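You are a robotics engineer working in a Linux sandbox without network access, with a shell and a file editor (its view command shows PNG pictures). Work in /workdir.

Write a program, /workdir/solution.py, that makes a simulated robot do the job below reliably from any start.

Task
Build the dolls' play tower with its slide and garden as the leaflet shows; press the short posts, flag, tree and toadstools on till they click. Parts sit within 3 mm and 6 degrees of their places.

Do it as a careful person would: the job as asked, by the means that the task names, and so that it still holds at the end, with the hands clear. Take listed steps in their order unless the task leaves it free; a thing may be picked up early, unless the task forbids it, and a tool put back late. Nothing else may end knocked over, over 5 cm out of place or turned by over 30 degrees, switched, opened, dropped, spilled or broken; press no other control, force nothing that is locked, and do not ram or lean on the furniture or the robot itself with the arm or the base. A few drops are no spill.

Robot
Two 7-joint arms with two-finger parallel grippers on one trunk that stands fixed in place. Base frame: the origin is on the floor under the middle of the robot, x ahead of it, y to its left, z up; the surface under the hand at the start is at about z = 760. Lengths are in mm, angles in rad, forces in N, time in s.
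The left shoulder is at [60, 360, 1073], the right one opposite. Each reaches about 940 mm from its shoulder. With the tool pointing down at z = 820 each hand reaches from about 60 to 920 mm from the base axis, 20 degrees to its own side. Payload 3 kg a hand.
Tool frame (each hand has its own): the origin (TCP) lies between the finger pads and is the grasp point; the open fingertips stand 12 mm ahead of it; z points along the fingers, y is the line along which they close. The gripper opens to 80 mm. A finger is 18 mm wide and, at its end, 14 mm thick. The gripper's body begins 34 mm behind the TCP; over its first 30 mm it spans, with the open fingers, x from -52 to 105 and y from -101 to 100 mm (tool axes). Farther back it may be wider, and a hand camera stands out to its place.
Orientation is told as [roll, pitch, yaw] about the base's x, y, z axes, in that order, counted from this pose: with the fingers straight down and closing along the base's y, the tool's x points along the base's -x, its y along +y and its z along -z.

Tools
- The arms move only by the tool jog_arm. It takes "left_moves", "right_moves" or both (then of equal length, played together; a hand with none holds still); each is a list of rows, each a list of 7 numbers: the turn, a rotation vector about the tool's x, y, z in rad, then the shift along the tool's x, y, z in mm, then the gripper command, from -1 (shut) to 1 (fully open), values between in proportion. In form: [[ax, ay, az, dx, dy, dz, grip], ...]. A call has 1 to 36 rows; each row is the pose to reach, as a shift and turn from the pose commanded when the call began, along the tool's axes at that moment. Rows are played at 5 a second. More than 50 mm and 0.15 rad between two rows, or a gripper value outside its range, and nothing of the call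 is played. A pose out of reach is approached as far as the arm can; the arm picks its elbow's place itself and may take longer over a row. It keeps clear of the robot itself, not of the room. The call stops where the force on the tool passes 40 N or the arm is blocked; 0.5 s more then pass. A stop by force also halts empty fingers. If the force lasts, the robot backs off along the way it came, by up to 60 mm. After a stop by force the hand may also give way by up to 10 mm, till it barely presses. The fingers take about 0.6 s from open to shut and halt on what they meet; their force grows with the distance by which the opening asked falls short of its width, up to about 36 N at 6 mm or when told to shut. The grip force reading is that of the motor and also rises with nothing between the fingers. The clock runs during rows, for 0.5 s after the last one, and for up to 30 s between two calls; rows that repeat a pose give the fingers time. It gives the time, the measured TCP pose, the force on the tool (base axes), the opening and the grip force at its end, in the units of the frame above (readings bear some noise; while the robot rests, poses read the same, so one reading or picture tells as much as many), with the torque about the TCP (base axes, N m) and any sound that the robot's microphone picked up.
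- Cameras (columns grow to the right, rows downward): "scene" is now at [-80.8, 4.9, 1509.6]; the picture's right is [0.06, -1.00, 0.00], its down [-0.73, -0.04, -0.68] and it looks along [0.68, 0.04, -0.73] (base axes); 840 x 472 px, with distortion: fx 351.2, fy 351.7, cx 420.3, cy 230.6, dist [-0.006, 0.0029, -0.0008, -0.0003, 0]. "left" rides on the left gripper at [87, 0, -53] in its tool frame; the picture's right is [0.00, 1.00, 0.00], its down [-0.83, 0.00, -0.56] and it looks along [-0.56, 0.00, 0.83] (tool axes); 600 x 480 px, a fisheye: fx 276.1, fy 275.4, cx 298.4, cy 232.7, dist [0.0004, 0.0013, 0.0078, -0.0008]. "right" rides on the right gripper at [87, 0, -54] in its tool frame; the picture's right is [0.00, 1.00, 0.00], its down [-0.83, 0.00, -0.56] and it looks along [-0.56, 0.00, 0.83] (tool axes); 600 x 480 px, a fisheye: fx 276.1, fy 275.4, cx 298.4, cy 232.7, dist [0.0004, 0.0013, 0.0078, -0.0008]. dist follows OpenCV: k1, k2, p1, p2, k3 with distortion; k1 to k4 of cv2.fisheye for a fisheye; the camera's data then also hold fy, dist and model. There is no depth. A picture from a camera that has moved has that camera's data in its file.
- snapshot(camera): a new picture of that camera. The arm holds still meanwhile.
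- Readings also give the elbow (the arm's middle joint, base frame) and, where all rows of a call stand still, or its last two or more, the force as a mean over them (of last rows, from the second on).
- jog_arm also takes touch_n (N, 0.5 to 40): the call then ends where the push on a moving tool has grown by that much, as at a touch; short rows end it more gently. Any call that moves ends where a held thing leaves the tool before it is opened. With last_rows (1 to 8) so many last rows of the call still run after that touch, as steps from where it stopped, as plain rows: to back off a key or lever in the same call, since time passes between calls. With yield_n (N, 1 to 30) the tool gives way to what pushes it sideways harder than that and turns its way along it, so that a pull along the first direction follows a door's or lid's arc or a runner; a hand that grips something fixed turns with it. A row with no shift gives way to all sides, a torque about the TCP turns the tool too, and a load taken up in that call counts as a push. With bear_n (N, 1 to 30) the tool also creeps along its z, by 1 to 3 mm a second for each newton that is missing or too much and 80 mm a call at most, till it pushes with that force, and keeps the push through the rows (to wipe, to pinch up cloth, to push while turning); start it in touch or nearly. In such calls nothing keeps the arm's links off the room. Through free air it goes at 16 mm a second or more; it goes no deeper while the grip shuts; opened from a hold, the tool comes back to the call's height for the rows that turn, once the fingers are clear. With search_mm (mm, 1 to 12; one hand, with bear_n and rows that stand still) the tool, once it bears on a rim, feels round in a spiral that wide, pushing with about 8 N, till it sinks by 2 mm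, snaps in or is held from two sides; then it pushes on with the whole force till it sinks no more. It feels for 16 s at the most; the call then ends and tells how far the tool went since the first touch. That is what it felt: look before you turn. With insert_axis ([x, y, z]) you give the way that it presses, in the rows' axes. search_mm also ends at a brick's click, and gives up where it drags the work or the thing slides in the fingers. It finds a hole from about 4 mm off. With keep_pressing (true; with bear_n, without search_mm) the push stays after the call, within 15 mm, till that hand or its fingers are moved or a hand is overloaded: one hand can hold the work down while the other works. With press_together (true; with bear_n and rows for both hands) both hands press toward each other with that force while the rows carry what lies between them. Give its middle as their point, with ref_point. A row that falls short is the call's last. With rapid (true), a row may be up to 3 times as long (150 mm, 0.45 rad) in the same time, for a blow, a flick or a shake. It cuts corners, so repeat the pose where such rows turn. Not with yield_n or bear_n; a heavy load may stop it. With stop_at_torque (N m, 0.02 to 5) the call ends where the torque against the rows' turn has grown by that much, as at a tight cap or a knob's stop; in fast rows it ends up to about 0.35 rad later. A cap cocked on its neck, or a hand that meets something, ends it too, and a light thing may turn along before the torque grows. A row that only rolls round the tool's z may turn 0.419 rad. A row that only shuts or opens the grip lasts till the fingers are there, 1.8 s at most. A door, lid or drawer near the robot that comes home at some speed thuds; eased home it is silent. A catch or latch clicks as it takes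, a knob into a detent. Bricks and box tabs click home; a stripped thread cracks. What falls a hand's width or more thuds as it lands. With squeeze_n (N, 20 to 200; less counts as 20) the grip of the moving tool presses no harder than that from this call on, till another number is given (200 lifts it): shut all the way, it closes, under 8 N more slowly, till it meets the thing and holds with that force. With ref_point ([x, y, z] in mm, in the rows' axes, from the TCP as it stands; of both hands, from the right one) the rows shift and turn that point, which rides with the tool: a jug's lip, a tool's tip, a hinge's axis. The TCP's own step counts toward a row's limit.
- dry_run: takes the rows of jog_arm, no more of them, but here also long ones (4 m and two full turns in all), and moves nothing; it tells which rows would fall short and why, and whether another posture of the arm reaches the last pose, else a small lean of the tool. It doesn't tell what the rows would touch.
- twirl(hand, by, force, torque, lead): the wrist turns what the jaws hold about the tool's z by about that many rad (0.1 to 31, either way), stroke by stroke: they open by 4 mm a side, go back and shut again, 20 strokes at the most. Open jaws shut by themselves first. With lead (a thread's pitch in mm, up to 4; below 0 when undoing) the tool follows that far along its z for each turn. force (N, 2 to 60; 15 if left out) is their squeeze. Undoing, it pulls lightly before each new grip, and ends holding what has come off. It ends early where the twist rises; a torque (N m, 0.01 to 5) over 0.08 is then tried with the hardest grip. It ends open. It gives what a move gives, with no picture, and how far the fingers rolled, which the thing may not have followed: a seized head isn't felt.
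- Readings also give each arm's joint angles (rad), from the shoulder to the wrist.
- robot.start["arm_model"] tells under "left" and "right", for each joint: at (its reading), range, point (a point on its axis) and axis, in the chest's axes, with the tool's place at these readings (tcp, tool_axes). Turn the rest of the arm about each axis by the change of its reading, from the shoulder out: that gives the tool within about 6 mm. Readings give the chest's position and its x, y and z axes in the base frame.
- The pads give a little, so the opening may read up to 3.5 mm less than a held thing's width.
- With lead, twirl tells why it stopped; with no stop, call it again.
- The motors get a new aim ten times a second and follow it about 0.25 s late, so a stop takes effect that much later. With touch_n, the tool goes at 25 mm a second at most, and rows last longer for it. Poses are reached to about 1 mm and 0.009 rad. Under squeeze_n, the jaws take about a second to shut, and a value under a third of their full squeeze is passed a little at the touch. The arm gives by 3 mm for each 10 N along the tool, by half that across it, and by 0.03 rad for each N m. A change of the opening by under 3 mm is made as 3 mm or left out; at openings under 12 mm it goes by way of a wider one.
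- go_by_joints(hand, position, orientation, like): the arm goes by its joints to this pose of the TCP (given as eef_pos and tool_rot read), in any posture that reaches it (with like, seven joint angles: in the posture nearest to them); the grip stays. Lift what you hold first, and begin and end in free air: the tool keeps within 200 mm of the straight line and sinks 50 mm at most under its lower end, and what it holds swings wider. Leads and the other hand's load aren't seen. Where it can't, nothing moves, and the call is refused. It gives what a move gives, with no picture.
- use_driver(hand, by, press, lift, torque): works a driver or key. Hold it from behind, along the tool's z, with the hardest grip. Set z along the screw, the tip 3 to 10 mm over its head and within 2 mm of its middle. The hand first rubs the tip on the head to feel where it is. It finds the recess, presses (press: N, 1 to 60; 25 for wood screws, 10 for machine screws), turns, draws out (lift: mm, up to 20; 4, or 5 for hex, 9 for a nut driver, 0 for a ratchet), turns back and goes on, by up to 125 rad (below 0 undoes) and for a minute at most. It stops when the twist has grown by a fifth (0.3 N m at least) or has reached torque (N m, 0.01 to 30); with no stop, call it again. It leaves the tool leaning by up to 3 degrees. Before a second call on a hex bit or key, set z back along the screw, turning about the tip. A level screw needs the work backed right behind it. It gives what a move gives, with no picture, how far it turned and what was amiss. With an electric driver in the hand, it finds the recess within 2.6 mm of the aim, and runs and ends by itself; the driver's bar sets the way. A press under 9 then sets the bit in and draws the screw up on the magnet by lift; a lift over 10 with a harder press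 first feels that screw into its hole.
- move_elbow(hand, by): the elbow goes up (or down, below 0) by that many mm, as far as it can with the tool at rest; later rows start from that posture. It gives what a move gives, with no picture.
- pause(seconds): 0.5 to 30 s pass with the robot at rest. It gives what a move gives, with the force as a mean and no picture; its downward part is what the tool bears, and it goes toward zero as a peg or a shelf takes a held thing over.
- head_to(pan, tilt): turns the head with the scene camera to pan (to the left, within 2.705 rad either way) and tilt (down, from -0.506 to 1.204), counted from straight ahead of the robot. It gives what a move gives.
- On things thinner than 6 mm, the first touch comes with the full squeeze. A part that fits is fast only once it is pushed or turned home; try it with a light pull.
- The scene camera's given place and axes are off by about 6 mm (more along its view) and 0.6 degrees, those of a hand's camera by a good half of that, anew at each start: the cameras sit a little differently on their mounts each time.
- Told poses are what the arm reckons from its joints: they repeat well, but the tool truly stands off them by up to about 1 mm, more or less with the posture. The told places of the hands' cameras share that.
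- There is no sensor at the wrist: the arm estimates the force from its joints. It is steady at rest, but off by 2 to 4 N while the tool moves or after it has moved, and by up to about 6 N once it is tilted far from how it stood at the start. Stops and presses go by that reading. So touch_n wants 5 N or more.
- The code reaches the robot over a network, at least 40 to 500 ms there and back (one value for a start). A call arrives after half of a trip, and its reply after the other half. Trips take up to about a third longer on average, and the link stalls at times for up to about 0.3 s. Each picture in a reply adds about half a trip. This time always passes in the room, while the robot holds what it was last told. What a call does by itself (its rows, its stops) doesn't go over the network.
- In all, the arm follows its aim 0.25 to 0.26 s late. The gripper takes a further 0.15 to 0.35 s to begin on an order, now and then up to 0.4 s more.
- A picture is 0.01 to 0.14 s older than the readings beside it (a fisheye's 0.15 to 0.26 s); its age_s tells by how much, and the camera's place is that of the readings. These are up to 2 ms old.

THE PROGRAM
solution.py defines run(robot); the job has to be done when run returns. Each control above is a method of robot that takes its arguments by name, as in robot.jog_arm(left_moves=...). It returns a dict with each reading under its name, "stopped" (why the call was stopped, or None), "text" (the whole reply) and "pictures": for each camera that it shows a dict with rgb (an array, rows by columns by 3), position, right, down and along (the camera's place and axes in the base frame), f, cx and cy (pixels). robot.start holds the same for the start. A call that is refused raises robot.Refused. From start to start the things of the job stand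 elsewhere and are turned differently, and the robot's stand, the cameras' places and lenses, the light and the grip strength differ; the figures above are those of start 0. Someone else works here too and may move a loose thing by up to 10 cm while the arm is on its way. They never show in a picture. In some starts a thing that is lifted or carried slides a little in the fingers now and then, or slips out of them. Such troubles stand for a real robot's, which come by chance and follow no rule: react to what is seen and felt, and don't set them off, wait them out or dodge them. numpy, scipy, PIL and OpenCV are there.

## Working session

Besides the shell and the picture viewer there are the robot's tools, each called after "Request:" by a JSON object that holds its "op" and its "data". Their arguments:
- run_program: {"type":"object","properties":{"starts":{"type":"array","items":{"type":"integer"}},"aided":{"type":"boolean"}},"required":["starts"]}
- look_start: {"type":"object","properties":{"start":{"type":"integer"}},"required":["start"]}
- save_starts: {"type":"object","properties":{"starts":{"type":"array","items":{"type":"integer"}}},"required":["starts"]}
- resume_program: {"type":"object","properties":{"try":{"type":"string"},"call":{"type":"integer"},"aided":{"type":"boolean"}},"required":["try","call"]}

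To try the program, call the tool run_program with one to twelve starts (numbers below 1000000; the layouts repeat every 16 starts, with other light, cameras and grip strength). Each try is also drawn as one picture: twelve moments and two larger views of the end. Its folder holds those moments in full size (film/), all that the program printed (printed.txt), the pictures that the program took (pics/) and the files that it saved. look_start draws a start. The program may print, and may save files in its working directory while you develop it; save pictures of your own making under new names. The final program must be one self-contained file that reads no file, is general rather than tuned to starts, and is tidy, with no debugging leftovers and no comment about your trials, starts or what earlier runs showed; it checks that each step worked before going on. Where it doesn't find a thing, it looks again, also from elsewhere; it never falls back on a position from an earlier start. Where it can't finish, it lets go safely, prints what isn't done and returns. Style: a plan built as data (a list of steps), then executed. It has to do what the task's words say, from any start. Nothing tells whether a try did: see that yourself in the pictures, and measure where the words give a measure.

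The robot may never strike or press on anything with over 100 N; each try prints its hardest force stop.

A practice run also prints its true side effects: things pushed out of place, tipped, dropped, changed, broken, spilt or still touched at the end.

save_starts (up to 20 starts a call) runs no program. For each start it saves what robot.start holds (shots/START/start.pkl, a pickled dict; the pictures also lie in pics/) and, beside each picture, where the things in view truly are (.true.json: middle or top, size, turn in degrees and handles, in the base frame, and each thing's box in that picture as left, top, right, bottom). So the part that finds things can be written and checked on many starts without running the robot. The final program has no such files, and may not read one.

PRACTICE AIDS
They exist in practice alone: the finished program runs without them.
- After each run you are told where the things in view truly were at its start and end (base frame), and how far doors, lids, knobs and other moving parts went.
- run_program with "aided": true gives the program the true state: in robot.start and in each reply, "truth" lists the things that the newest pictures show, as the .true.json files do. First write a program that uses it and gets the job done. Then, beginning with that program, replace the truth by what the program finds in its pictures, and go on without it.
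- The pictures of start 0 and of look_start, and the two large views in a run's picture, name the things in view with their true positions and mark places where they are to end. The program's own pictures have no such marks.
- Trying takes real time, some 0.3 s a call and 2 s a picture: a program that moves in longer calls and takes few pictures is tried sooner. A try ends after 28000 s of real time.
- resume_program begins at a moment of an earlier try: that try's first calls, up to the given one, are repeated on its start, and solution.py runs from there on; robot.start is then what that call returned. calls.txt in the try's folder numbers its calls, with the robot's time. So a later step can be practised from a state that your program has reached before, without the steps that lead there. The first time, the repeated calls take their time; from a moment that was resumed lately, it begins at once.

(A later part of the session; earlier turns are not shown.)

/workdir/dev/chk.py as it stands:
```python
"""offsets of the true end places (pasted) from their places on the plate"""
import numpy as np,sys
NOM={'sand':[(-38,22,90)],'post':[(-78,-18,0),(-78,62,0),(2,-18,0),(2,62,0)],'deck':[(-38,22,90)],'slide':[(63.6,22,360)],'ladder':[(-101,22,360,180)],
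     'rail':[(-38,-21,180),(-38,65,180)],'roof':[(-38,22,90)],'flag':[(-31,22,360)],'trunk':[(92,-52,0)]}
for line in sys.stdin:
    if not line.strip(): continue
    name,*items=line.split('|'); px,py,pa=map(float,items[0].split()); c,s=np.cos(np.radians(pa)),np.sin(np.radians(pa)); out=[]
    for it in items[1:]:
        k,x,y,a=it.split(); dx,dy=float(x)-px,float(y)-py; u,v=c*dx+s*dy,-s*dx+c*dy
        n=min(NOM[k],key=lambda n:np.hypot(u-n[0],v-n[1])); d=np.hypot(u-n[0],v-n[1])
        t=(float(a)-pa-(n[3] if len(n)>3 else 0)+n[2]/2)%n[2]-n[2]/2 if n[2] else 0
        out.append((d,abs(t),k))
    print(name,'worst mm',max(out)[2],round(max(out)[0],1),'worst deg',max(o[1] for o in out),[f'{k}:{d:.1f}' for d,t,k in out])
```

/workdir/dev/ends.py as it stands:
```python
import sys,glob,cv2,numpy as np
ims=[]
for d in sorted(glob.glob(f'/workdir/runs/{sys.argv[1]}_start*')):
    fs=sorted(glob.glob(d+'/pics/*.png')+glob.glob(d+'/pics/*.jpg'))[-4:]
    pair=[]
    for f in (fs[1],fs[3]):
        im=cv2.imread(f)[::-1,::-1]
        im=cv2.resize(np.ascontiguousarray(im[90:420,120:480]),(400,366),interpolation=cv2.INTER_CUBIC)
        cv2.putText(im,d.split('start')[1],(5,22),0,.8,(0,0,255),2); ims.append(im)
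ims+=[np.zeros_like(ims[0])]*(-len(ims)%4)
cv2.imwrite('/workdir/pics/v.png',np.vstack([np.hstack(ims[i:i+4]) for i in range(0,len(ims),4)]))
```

Request:
{"op": "run_program", "data": {"starts": [119,134,137,139,164,152,154,159]}}

```text
start 119: the program ran to its end; ended at 1377 s after 622 calls; force stops 0; side effects: none; picture: runs/070_start119/film.png
truly, at the start (base frame, mm): tower lawn plate middle [614.0, -60.0, 770.0], turned -175.0 degrees; toy sandpit middle [765.0, -348.0, 773.0], turned -87.0 degrees; tall post middle [600.0, 254.0, 808.0], turned -90.0 degrees; tall post middle [600.0, 210.0, 808.0], turned -90.0 degrees; tall post middle [600.0, 166.0, 808.0], turned -90.0 degrees; tall post middle [600.0, 122.0, 808.0], turned -90.0 degrees; tower deck middle [688.0, 218.0, 776.0], turned -90.0 degrees; slide chute middle [852.0, -298.0, 804.0], turned -87.0 degrees; toy ladder middle [760.0, -257.0, 804.0], turned 93.0 degrees; toy railing middle [688.0, 124.0, 787.0], turned 0.0 degrees; toy railing middle [826.0, 124.0, 787.0], turned 0.0 degrees; tower roof middle [826.0, 216.0, 794.0], turned -90.0 degrees; short post middle [555.0, 254.0, 804.0], turned -90.0 degrees; short post middle [555.0, 210.0, 804.0], turned -90.0 degrees; short post middle [555.0, 166.0, 804.0], turned -90.0 degrees; short post middle [555.0, 122.0, 804.0], turned -90.0 degrees
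truly, at the end (base frame, mm): tower lawn plate middle [610.0, -59.0, 770.0], turned -174.0 degrees; toy sandpit middle [650.0, -77.0, 777.0], turned -173.0 degrees; tall post middle [615.0, -121.0, 878.0], turned 171.0 degrees; tall post middle [606.0, -41.0, 878.0], turned -84.0 degrees; tall post middle [694.0, -112.0, 878.0], turned -114.0 degrees; tall post middle [686.0, -33.0, 878.0], turned -158.0 degrees; tower deck middle [651.0, -77.0, 829.0], turned 97.0 degrees; slide chute middle [550.0, -88.0, 808.0], turned -173.0 degrees; toy ladder middle [713.0, -69.0, 808.0], turned 7.0 degrees; toy railing middle [646.0, -34.0, 847.0], turned -174.0 degrees; toy railing middle [656.0, -119.0, 847.0], turned 6.0 degrees; tower roof middle [650.0, -77.0, 944.0], turned -174.0 degrees; short post middle [615.0, -121.0, 809.0], turned -143.0 degrees; short post middle [606.0, -42.0, 809.0], turned -69.0 degrees; short post middle [695.0, -112.0, 809.0], turned -98.0 degrees; short post middle [686.0, -33.0, 809.0], turned -144.0 degrees
toadstool 2: stopped in row 29 (left hand): the held thing left the tool; the commanded pose is now the measured one
The play tower is built.

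start 134: the program ran to its end; ended at 1262 s after 579 calls; force stops 0; side effects: none; picture: runs/070_start134/film.png
truly, at the start (base frame, mm): tower lawn plate middle [613.0, 36.0, 770.0], turned -91.0 degrees; toy sandpit middle [755.0, -252.0, 773.0], turned -90.0 degrees; tall post middle [600.0, 348.0, 808.0], turned -91.0 degrees; tall post middle [599.0, 304.0, 808.0], turned -91.0 degrees; tall post middle [599.0, 260.0, 808.0], turned -91.0 degrees; tall post middle [598.0, 216.0, 808.0], turned -91.0 degrees; tower deck middle [687.0, 311.0, 776.0], turned -91.0 degrees; slide chute middle [845.0, -208.0, 804.0], turned -90.0 degrees; toy ladder middle [755.0, -162.0, 804.0], turned 90.0 degrees; toy railing middle [686.0, 217.0, 787.0], turned -1.0 degrees; toy railing middle [824.0, 215.0, 787.0], turned -1.0 degrees; tower roof middle [825.0, 307.0, 794.0], turned -91.0 degrees; short post middle [555.0, 349.0, 804.0], turned -91.0 degrees; short post middle [554.0, 305.0, 804.0], turned -91.0 degrees; short post middle [554.0, 261.0, 804.0], turned -91.0 degrees; short post middle [553.0, 217.0, 804.0], turned -91.0 degrees
truly, at the end (base frame, mm): tower lawn plate middle [608.0, 35.0, 770.0], turned -90.0 degrees; toy sandpit middle [630.0, 72.0, 777.0], turned 90.0 degrees; tall post middle [670.0, 33.0, 878.0], turned -168.0 degrees; tall post middle [590.0, 33.0, 878.0], turned 179.0 degrees; tall post middle [670.0, 113.0, 878.0], turned -75.0 degrees; tall post middle [590.0, 113.0, 878.0], turned -74.0 degrees; tower deck middle [630.0, 72.0, 829.0], turned 90.0 degrees; slide chute middle [630.0, -29.0, 808.0], turned -90.0 degrees; toy ladder middle [629.0, 135.0, 808.0], turned 90.0 degrees; toy railing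 middle [673.0, 73.0, 847.0], turned -90.0 degrees; toy railing middle [587.0, 72.0, 847.0], turned -90.0 degrees; tower roof middle [630.0, 73.0, 944.0], turned -180.0 degrees; short post middle [590.0, 33.0, 809.0], turned -90.0 degrees; short post middle [670.0, 33.0, 809.0], turned -61.0 degrees; short post middle [670.0, 113.0, 809.0], turned -151.0 degrees; short post middle [590.0, 113.0, 809.0], turned -91.0 degrees
short post 1: not where it was: tall post
The play tower is built.

start 137: the program ran to its end; ended at 1334 s after 604 calls; force stops 0; side effects: none; picture: runs/070_start137/film.png
truly, at the start (base frame, mm): tower lawn plate middle [619.0, -10.0, 770.0], turned -167.0 degrees; toy sandpit middle [811.0, -303.0, 773.0], turned -89.0 degrees; tall post middle [648.0, 310.0, 808.0], turned -90.0 degrees; tall post middle [648.0, 266.0, 808.0], turned -90.0 degrees; tall post middle [648.0, 222.0, 808.0], turned -90.0 degrees; tall post middle [647.0, 178.0, 808.0], turned -90.0 degrees; tower deck middle [736.0, 273.0, 776.0], turned -90.0 degrees; slide chute middle [900.0, -258.0, 804.0], turned -89.0 degrees; toy ladder middle [810.0, -213.0, 804.0], turned 91.0 degrees; toy railing middle [735.0, 179.0, 787.0], turned 0.0 degrees; toy railing middle [873.0, 178.0, 787.0], turned 0.0 degrees; tower roof middle [874.0, 270.0, 794.0], turned -90.0 degrees; short post middle [603.0, 310.0, 804.0], turned -90.0 degrees; short post middle [603.0, 266.0, 804.0], turned -90.0 degrees; short post middle [603.0, 222.0, 804.0], turned -90.0 degrees; short post middle [602.0, 178.0, 804.0], turned -90.0 degrees
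truly, at the end (base frame, mm): tower lawn plate middle [621.0, -9.0, 770.0], turned -166.0 degrees; toy sandpit middle [662.0, -21.0, 777.0], turned -77.0 degrees; tall post middle [633.0, -70.0, 878.0], turned 162.0 degrees; tall post middle [614.0, 8.0, 878.0], turned -77.0 degrees; tall post middle [692.0, 27.0, 878.0], turned -61.0 degrees; tall post middle [711.0, -51.0, 878.0], turned 13.0 degrees; tower deck middle [663.0, -21.0, 829.0], turned 104.0 degrees; slide chute middle [565.0, -45.0, 808.0], turned -167.0 degrees; toy ladder middle [725.0, -6.0, 808.0], turned 14.0 degrees; toy railing middle [654.0, 21.0, 847.0], turned -166.0 degrees; toy railing middle [674.0, -62.0, 847.0], turned 13.0 degrees; tower roof middle [663.0, -21.0, 944.0], turned -167.0 degrees; short post middle [615.0, 8.0, 809.0], turned -77.0 degrees; short post middle [634.0, -69.0, 809.0], turned 73.0 degrees; short post middle [711.0, -51.0, 809.0], turned -91.0 degrees; short post middle [692.0, 27.0, 809.0], turned 43.0 degrees
deck: stopped in row 4 (left hand): the held thing left the tool; the commanded pose is now the measured one
The play tower is built.

start 139: the program ran to its end; ended at 1343 s after 619 calls; force stops 0; side effects: none; picture: runs/070_start139/film.png
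truly, at the start (base frame, mm): tower lawn plate middle [525.0, -73.0, 770.0], turned -8.0 degrees; toy sandpit middle [711.0, -347.0, 773.0], turned -93.0 degrees; tall post middle [550.0, 254.0, 808.0], turned -90.0 degrees; tall post middle [550.0, 210.0, 808.0], turned -90.0 degrees; tall post middle [550.0, 166.0, 808.0], turned -90.0 degrees; tall post middle [550.0, 122.0, 808.0], turned -90.0 degrees; tower deck middle [638.0, 218.0, 776.0], turned -90.0 degrees; slide chute middle [803.0, -307.0, 804.0], turned -93.0 degrees; toy ladder middle [715.0, -257.0, 804.0], turned 87.0 degrees; toy railing middle [638.0, 124.0, 787.0], turned 0.0 degrees; toy railing middle [776.0, 124.0, 787.0], turned 0.0 degrees; tower roof middle [776.0, 216.0, 794.0], turned -90.0 degrees; short post middle [505.0, 254.0, 804.0], turned -90.0 degrees; short post middle [505.0, 210.0, 804.0], turned -90.0 degrees; short post middle [505.0, 166.0, 804.0], turned -90.0 degrees; short post middle [505.0, 122.0, 804.0], turned -90.0 degrees
truly, at the end (base frame, mm): tower lawn plate middle [525.0, -74.0, 770.0], turned -8.0 degrees; toy sandpit middle [491.0, -47.0, 777.0], turned 171.0 degrees; tall post middle [536.0, -13.0, 878.0], turned 171.0 degrees; tall post middle [458.0, -1.0, 878.0], turned -69.0 degrees; tall post middle [446.0, -80.0, 878.0], turned -99.0 degrees; tall post middle [525.0, -92.0, 878.0], turned -84.0 degrees; tower deck middle [491.0, -47.0, 829.0], turned 81.0 degrees; slide chute middle [591.0, -62.0, 808.0], turned -9.0 degrees; toy ladder middle [429.0, -37.0, 808.0], turned 171.0 degrees; toy railing middle [484.0, -89.0, 847.0], turned 171.0 degrees; toy railing middle [497.0, -4.0, 847.0], turned -9.0 degrees; tower roof middle [491.0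, -47.0, 944.0], turned -98.0 degrees; short post middle [525.0, -92.0, 809.0], turned 157.0 degrees; short post middle [457.0, -1.0, 809.0], turned -84.0 degrees; short post middle [446.0, -80.0, 809.0], turned -84.0 degrees; toy flag middle [498.0, -48.0, 985.0], turned -9.0 degrees
sandpit: not where it was: sandpit
sandpit: stopped in row 3 (right hand): the held thing left the tool; the commanded pose is now the measured one
The play tower is built.

start 164: the program ran to its end; ended at 1405 s after 635 calls; force stops 0; side effects: none; picture: runs/070_start164/film.png
truly, at the start (base frame, mm): tower lawn plate middle [630.0, -60.0, 770.0], turned -90.0 degrees; toy sandpit middle [758.0, -362.0, 773.0], turned -91.0 degrees; tall post middle [600.0, 254.0, 808.0], turned -90.0 degrees; tall post middle [600.0, 210.0, 808.0], turned -90.0 degrees; tall post middle [600.0, 166.0, 808.0], turned -90.0 degrees; tall post middle [600.0, 122.0, 808.0], turned -90.0 degrees; tower deck middle [688.0, 218.0, 776.0], turned -90.0 degrees; slide chute middle [849.0, -319.0, 804.0], turned -91.0 degrees; toy ladder middle [760.0, -271.0, 804.0], turned 89.0 degrees; toy railing middle [688.0, 124.0, 787.0], turned 0.0 degrees; toy railing middle [826.0, 124.0, 787.0], turned 0.0 degrees; tower roof middle [826.0, 216.0, 794.0], turned -90.0 degrees; short post middle [555.0, 254.0, 804.0], turned -90.0 degrees; short post middle [555.0, 210.0, 804.0], turned -90.0 degrees; short post middle [555.0, 166.0, 804.0], turned -90.0 degrees; short post middle [555.0, 122.0, 804.0], turned -90.0 degrees
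truly, at the end (base frame, mm): tower lawn plate middle [627.0, -65.0, 770.0], turned -89.0 degrees; toy sandpit middle [648.0, -27.0, 777.0], turned 90.0 degrees; tall post middle [689.0, -66.0, 878.0], turned -119.0 degrees; tall post middle [609.0, -67.0, 878.0], turned -89.0 degrees; tall post middle [688.0, 14.0, 878.0], turned -75.0 degrees; tall post middle [608.0, 13.0, 878.0], turned -104.0 degrees; tower deck middle [648.0, -27.0, 829.0], turned 91.0 degrees; slide chute middle [650.0, -128.0, 808.0], turned -89.0 degrees; toy ladder middle [647.0, 36.0, 808.0], turned 91.0 degrees; toy railing middle [691.0, -26.0, 847.0], turned 91.0 degrees; toy railing middle [606.0, -27.0, 847.0], turned 91.0 degrees; tower roof middle [649.0, -27.0, 944.0], turned -89.0 degrees; short post middle [688.0, 14.0, 809.0], turned -90.0 degrees; short post middle [609.0, -67.0, 809.0], turned -90.0 degrees; short post middle [608.0, 13.0, 809.0], turned -105.0 degrees; toy flag middle [649.0, -33.0, 985.0], turned -90.0 degrees
sandpit: stopped in row 36 (right hand): the held thing left the tool; the commanded pose is now the measured one
short post 1: not where it was: short post
slide: not where it was: slide
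The play tower is built.

start 152: the program ran to its end; ended at 1552 s after 652 calls; force stops 0; side effects: none; picture: runs/070_start152/film.png
truly, at the start (base frame, mm): tower lawn plate middle [697.0, 87.0, 770.0], turned 177.0 degrees; toy sandpit middle [767.0, -191.0, 773.0], turned -94.0 degrees; tall post middle [598.0, 397.0, 808.0], turned -90.0 degrees; tall post middle [598.0, 353.0, 808.0], turned -90.0 degrees; tall post middle [598.0, 309.0, 808.0], turned -90.0 degrees; tall post middle [598.0, 265.0, 808.0], turned -90.0 degrees; tower deck middle [686.0, 361.0, 776.0], turned -90.0 degrees; slide chute middle [859.0, -153.0, 804.0], turned -94.0 degrees; toy ladder middle [773.0, -101.0, 804.0], turned 86.0 degrees; toy railing middle [686.0, 267.0, 787.0], turned 0.0 degrees; toy railing middle [824.0, 268.0, 787.0], turned 0.0 degrees; tower roof middle [824.0, 360.0, 794.0], turned -90.0 degrees; short post middle [553.0, 397.0, 804.0], turned -90.0 degrees; short post middle [553.0, 353.0, 804.0], turned -90.0 degrees; short post middle [553.0, 309.0, 804.0], turned -90.0 degrees; short post middle [553.0, 265.0, 804.0], turned -90.0 degrees
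truly, at the end (base frame, mm): tower lawn plate middle [695.0, 88.0, 770.0], turned 177.0 degrees; toy sandpit middle [732.0, 64.0, 777.0], turned -2.0 degrees; tall post middle [690.0, 26.0, 878.0], turned -167.0 degrees; tall post middle [694.0, 106.0, 878.0], turned -152.0 degrees; tall post middle [774.0, 102.0, 878.0], turned -45.0 degrees; tall post middle [770.0, 22.0, 878.0], turned -93.0 degrees; tower deck middle [732.0, 64.0, 829.0], turned 87.0 degrees; slide chute middle [630.0, 69.0, 808.0], turned 177.0 degrees; toy ladder middle [795.0, 60.0, 808.0], turned -3.0 degrees; toy railing middle [729.0, 21.0, 847.0], turned 177.0 degrees; tower roof middle [732.0, 64.0, 944.0], turned 178.0 degrees; short post middle [694.0, 106.0, 809.0], turned -107.0 degrees; short post middle [690.0, 26.0, 809.0], turned -105.0 degrees; short post middle [770.0, 22.0, 809.0], turned -165.0 degrees; toy flag middle [725.0, 65.0, 985.0], turned 178.0 degrees; toy tree trunk middle [605.0, 144.0, 802.0], turned -7.0 degrees
slide: stopped in row 5 (left hand): the held thing left the tool; the commanded pose is now the measured one
The play tower is built.

start 154: the program ran to its end; ended at 1389 s after 571 calls; force stops 0; side effects: none; picture: runs/070_start154/film.png
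truly, at the start (base frame, mm): tower lawn plate middle [599.0, 48.0, 770.0], turned -91.0 degrees; toy sandpit middle [713.0, -256.0, 773.0], turned -92.0 degrees; tall post middle [550.0, 354.0, 808.0], turned -90.0 degrees; tall post middle [550.0, 310.0, 808.0], turned -90.0 degrees; tall post middle [550.0, 266.0, 808.0], turned -90.0 degrees; tall post middle [550.0, 222.0, 808.0], turned -90.0 degrees; tower deck middle [638.0, 318.0, 776.0], turned -90.0 degrees; slide chute middle [805.0, -216.0, 804.0], turned -92.0 degrees; toy ladder middle [717.0, -166.0, 804.0], turned 88.0 degrees; toy railing middle [638.0, 224.0, 787.0], turned 0.0 degrees; toy railing middle [776.0, 224.0, 787.0], turned 0.0 degrees; tower roof middle [776.0, 316.0, 794.0], turned -90.0 degrees; short post middle [505.0, 354.0, 804.0], turned -90.0 degrees; short post middle [505.0, 310.0, 804.0], turned -90.0 degrees; short post middle [505.0, 266.0, 804.0], turned -90.0 degrees; short post middle [505.0, 222.0, 804.0], turned -90.0 degrees
truly, at the end (base frame, mm): tower lawn plate middle [596.0, 49.0, 770.0], turned -90.0 degrees; toy sandpit middle [618.0, 86.0, 777.0], turned -90.0 degrees; tall post middle [658.0, 47.0, 878.0], turned -168.0 degrees; tall post middle [579.0, 47.0, 878.0], turned -75.0 degrees; tall post middle [658.0, 127.0, 878.0], turned -60.0 degrees; tall post middle [578.0, 127.0, 878.0], turned -75.0 degrees; tower deck middle [619.0, 87.0, 829.0], turned 90.0 degrees; slide chute middle [617.0, -14.0, 808.0], turned -91.0 degrees; toy ladder middle [619.0, 150.0, 808.0], turned 90.0 degrees; toy railing middle [662.0, 87.0, 847.0], turned 90.0 degrees; toy railing middle [576.0, 87.0, 847.0], turned -90.0 degrees; tower roof middle [618.0, 87.0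, 944.0], turned -90.0 degrees; short post middle [658.0, 47.0, 809.0], turned -119.0 degrees; short post middle [578.0, 47.0, 809.0], turned -150.0 degrees; short post middle [578.0, 127.0, 809.0], turned -91.0 degrees; toy flag middle [618.0, 80.0, 985.0], turned -90.0 degrees
The play tower is built.

start 159: the program ran to its end; ended at 1720 s after 688 calls; force stops 0; side effects: none; picture: runs/070_start159/film.png
truly, at the start (base frame, mm): tower lawn plate middle [623.0, -64.0, 770.0], turned -93.0 degrees; toy sandpit middle [770.0, -355.0, 773.0], turned -89.0 degrees; tall post middle [600.0, 254.0, 808.0], turned -90.0 degrees; tall post middle [600.0, 210.0, 808.0], turned -90.0 degrees; tall post middle [600.0, 166.0, 808.0], turned -90.0 degrees; tall post middle [600.0, 122.0, 808.0], turned -90.0 degrees; tower deck middle [688.0, 218.0, 776.0], turned -90.0 degrees; slide chute middle [859.0, -310.0, 804.0], turned -89.0 degrees; toy ladder middle [769.0, -265.0, 804.0], turned 91.0 degrees; toy railing middle [688.0, 124.0, 787.0], turned 0.0 degrees; toy railing middle [826.0, 124.0, 787.0], turned 0.0 degrees; tower roof middle [826.0, 216.0, 794.0], turned -90.0 degrees; short post middle [555.0, 254.0, 804.0], turned -90.0 degrees; short post middle [555.0, 210.0, 804.0], turned -90.0 degrees; short post middle [555.0, 166.0, 804.0], turned -90.0 degrees; short post middle [555.0, 122.0, 804.0], turned -90.0 degrees
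truly, at the end (base frame, mm): tower lawn plate middle [619.0, -62.0, 770.0], turned -92.0 degrees; toy sandpit middle [642.0, -25.0, 777.0], turned 88.0 degrees; tall post middle [681.0, -66.0, 878.0], turned -122.0 degrees; tall post middle [601.0, -63.0, 878.0], turned -77.0 degrees; tall post middle [683.0, 14.0, 878.0], turned -77.0 degrees; tall post middle [603.0, 16.0, 878.0], turned -106.0 degrees; tower deck middle [641.0, -25.0, 829.0], turned 88.0 degrees; slide chute middle [639.0, -126.0, 808.0], turned -91.0 degrees; toy ladder middle [644.0, 38.0, 808.0], turned 88.0 degrees; toy railing middle [684.0, -27.0, 847.0], turned 88.0 degrees; toy railing middle [599.0, -24.0, 847.0], turned -92.0 degrees; tower roof middle [642.0, -24.0, 944.0], turned -92.0 degrees; short post middle [601.0, -64.0, 809.0], turned -77.0 degrees; short post middle [683.0, 14.0, 809.0], turned -152.0 degrees; short post middle [603.0, 16.0, 809.0], turned -107.0 degrees; toy flag middle [642.0, -31.0, 985.0], turned -92.0 degrees
sandpit: not where it was: ladder
ladder: not where it was: tall post
railing 1: stopped in row 5 (left hand): the held thing left the tool; the commanded pose is now the measured one
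roof: stopped in row 5 (left hand): the held thing left the tool; the commanded pose is now the measured one
The play tower is built.
```

```bash
cd /workdir && md5sum solution.py old/clean_068.py && python dev/ends.py 070 && python dev/chk.py <<'E'
119|610 -59 -174|sand 650 -77 -173|post 615 -121 0|post 606 -41 0|post 694 -112 0|post 686 -33 0|deck 651 -77 97|slide 550 -88 -173|ladder 713 -69 7|rail 646 -34 -174|rail 656 -119 6|roof 650 -77 -174
134|608 35 -90|sand 630 72 90|post 670 33 0|post 590 33 0|post 670 113 0|post 590 113 0|deck 630 72 90|slide 630 -29 -90|ladder 629 135 90|rail 673 73 -90|rail 587 72 -90|roof 630 73 -180
137|621 -9 -166|sand 662 -21 -77|post 633 -70 0|post 614 8 0|post 692 27 0|post 711 -51 0|deck 663 -21 104|slide 565 -45 -167|ladder 725 -6 14|rail 654 21 -166|rail 674 -62 13|roof 663 -21 -167
139|525 -74 -8|sand 491 -47 171|post 536 -13 0|post 458 -1 0|post 446 -80 0|post 525 -92 0|deck 491 -47 81|slide 591 -62 -9|ladder 429 -37 171|rail 484 -89 171|rail 497 -4 -9|roof 491 -47 -98|flag 498 -48 -9
164|627 -65 -89|sand 648 -27 90|post 689 -66 0|post 609 -67 0|post 688 14 0|post 608 13 0|deck 648 -27 91|slide 650 -128 -89|ladder 647 36 91|rail 691 -26 91|rail 606 -27 91|roof 649 -27 -89|flag 649 -33 -90
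152|695 88 177|sand 732 64 -2|post 690 26 0|post 694 106 0|post 774 102 0|post 770 22 0|deck 732 64 87|slide 630 69 177|ladder 795 60 -3|rail 729 21 177|roof 732 64 178|flag 725 65 178|trunk 605 144 0
154|596 49 -90|sand 618 86 -90|post 658 47 0|post 579 47 0|post 658 127 0|post 578 127 0|deck 619 87 90|slide 617 -14 -91|ladder 619 150 90|rail 662 87 90|rail 576 87 -90|roof 618 87 -90|flag 618 80 -90
159|619 -62 -92|sand 642 -25 88|post 681 -66 0|post 601 -63 0|post 683 14 0|post 603 16 0|deck 641 -25 88|slide 639 -126 -91|ladder 644 38 88|rail 684 -27 88|rail 599 -24 -92|roof 642 -24 -92|flag 642 -31 -92
E
python - <<'E'
import glob,cv2,numpy as np
fs=sorted(glob.glob('/workdir/runs/070_start152/pics/*.png'))[-4:]
ims=[cv2.imread(f)[::-1,::-1].copy() for f in fs]
for im,f in zip(ims,fs): cv2.putText(im,f.split('/')[-1],(5,22),0,.7,(0,0,255),2)
cv2.imwrite('/workdir/pics/w.png',cv2.resize(np.vstack([np.hstack(ims[i:i+2]) for i in (0,2)]),None,fx=1.4,fy=1.4,interpolation=cv2.INTER_CUBIC))
E
```

```text
7a9bc2374d2675a94162c688236e130c  solution.py
7a9bc2374d2675a94162c688236e130c  old/clean_068.py
119 worst mm rail 1.6 worst deg 1.0 ['sand:0.1', 'post:0.5', 'post:0.3', 'post:0.5', 'post:0.3', 'deck:0.9', 'slide:1.1', 'ladder:1.3', 'rail:0.4', 'rail:1.6', 'roof:0.1']
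134 worst mm ladder 1.4 worst deg 0.0 ['sand:1.0', 'post:0.0', 'post:0.0', 'post:0.0', 'post:0.0', 'deck:1.0', 'slide:0.4', 'ladder:1.4', 'rail:0.0', 'rail:1.0', 'roof:0.0']
137 worst mm rail 1.3 worst deg 1.0 ['sand:1.2', 'post:1.1', 'post:0.7', 'post:0.5', 'post:1.0', 'deck:0.2', 'slide:0.8', 'ladder:0.7', 'rail:1.3', 'rail:1.0', 'roof:0.2']
139 worst mm post 1.8 worst deg 1.0 ['sand:0.6', 'post:0.4', 'post:1.8', 'post:1.2', 'post:0.5', 'deck:0.6', 'slide:0.9', 'ladder:1.5', 'rail:0.7', 'rail:0.7', 'roof:0.6', 'flag:0.6']
164 worst mm flag 0.8 worst deg 1.0 ['sand:0.5', 'post:0.1', 'post:0.3', 'post:0.4', 'post:0.5', 'deck:0.5', 'slide:0.2', 'ladder:0.4', 'rail:0.4', 'rail:0.8', 'roof:0.8', 'flag:0.8']
152 worst mm trunk 1.1 worst deg 1.0 ['sand:0.2', 'post:0.3', 'post:0.1', 'post:0.2', 'post:0.4', 'deck:0.2', 'slide:0.5', 'ladder:0.8', 'rail:0.6', 'roof:0.2', 'flag:0.6', 'trunk:1.1']
154 worst mm slide 1.2 worst deg 1.0 ['sand:1.0', 'post:0.0', 'post:1.0', 'post:0.0', 'post:0.0', 'deck:1.0', 'slide:1.2', 'ladder:1.0', 'rail:1.0', 'rail:1.0', 'roof:0.0', 'flag:0.0']
159 worst mm rail 1.5 worst deg 1.0 ['sand:0.4', 'post:0.2', 'post:0.4', 'post:0.7', 'post:0.9', 'deck:1.3', 'slide:0.4', 'ladder:0.5', 'rail:1.5', 'rail:0.8', 'roof:0.9', 'flag:0.8']
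```

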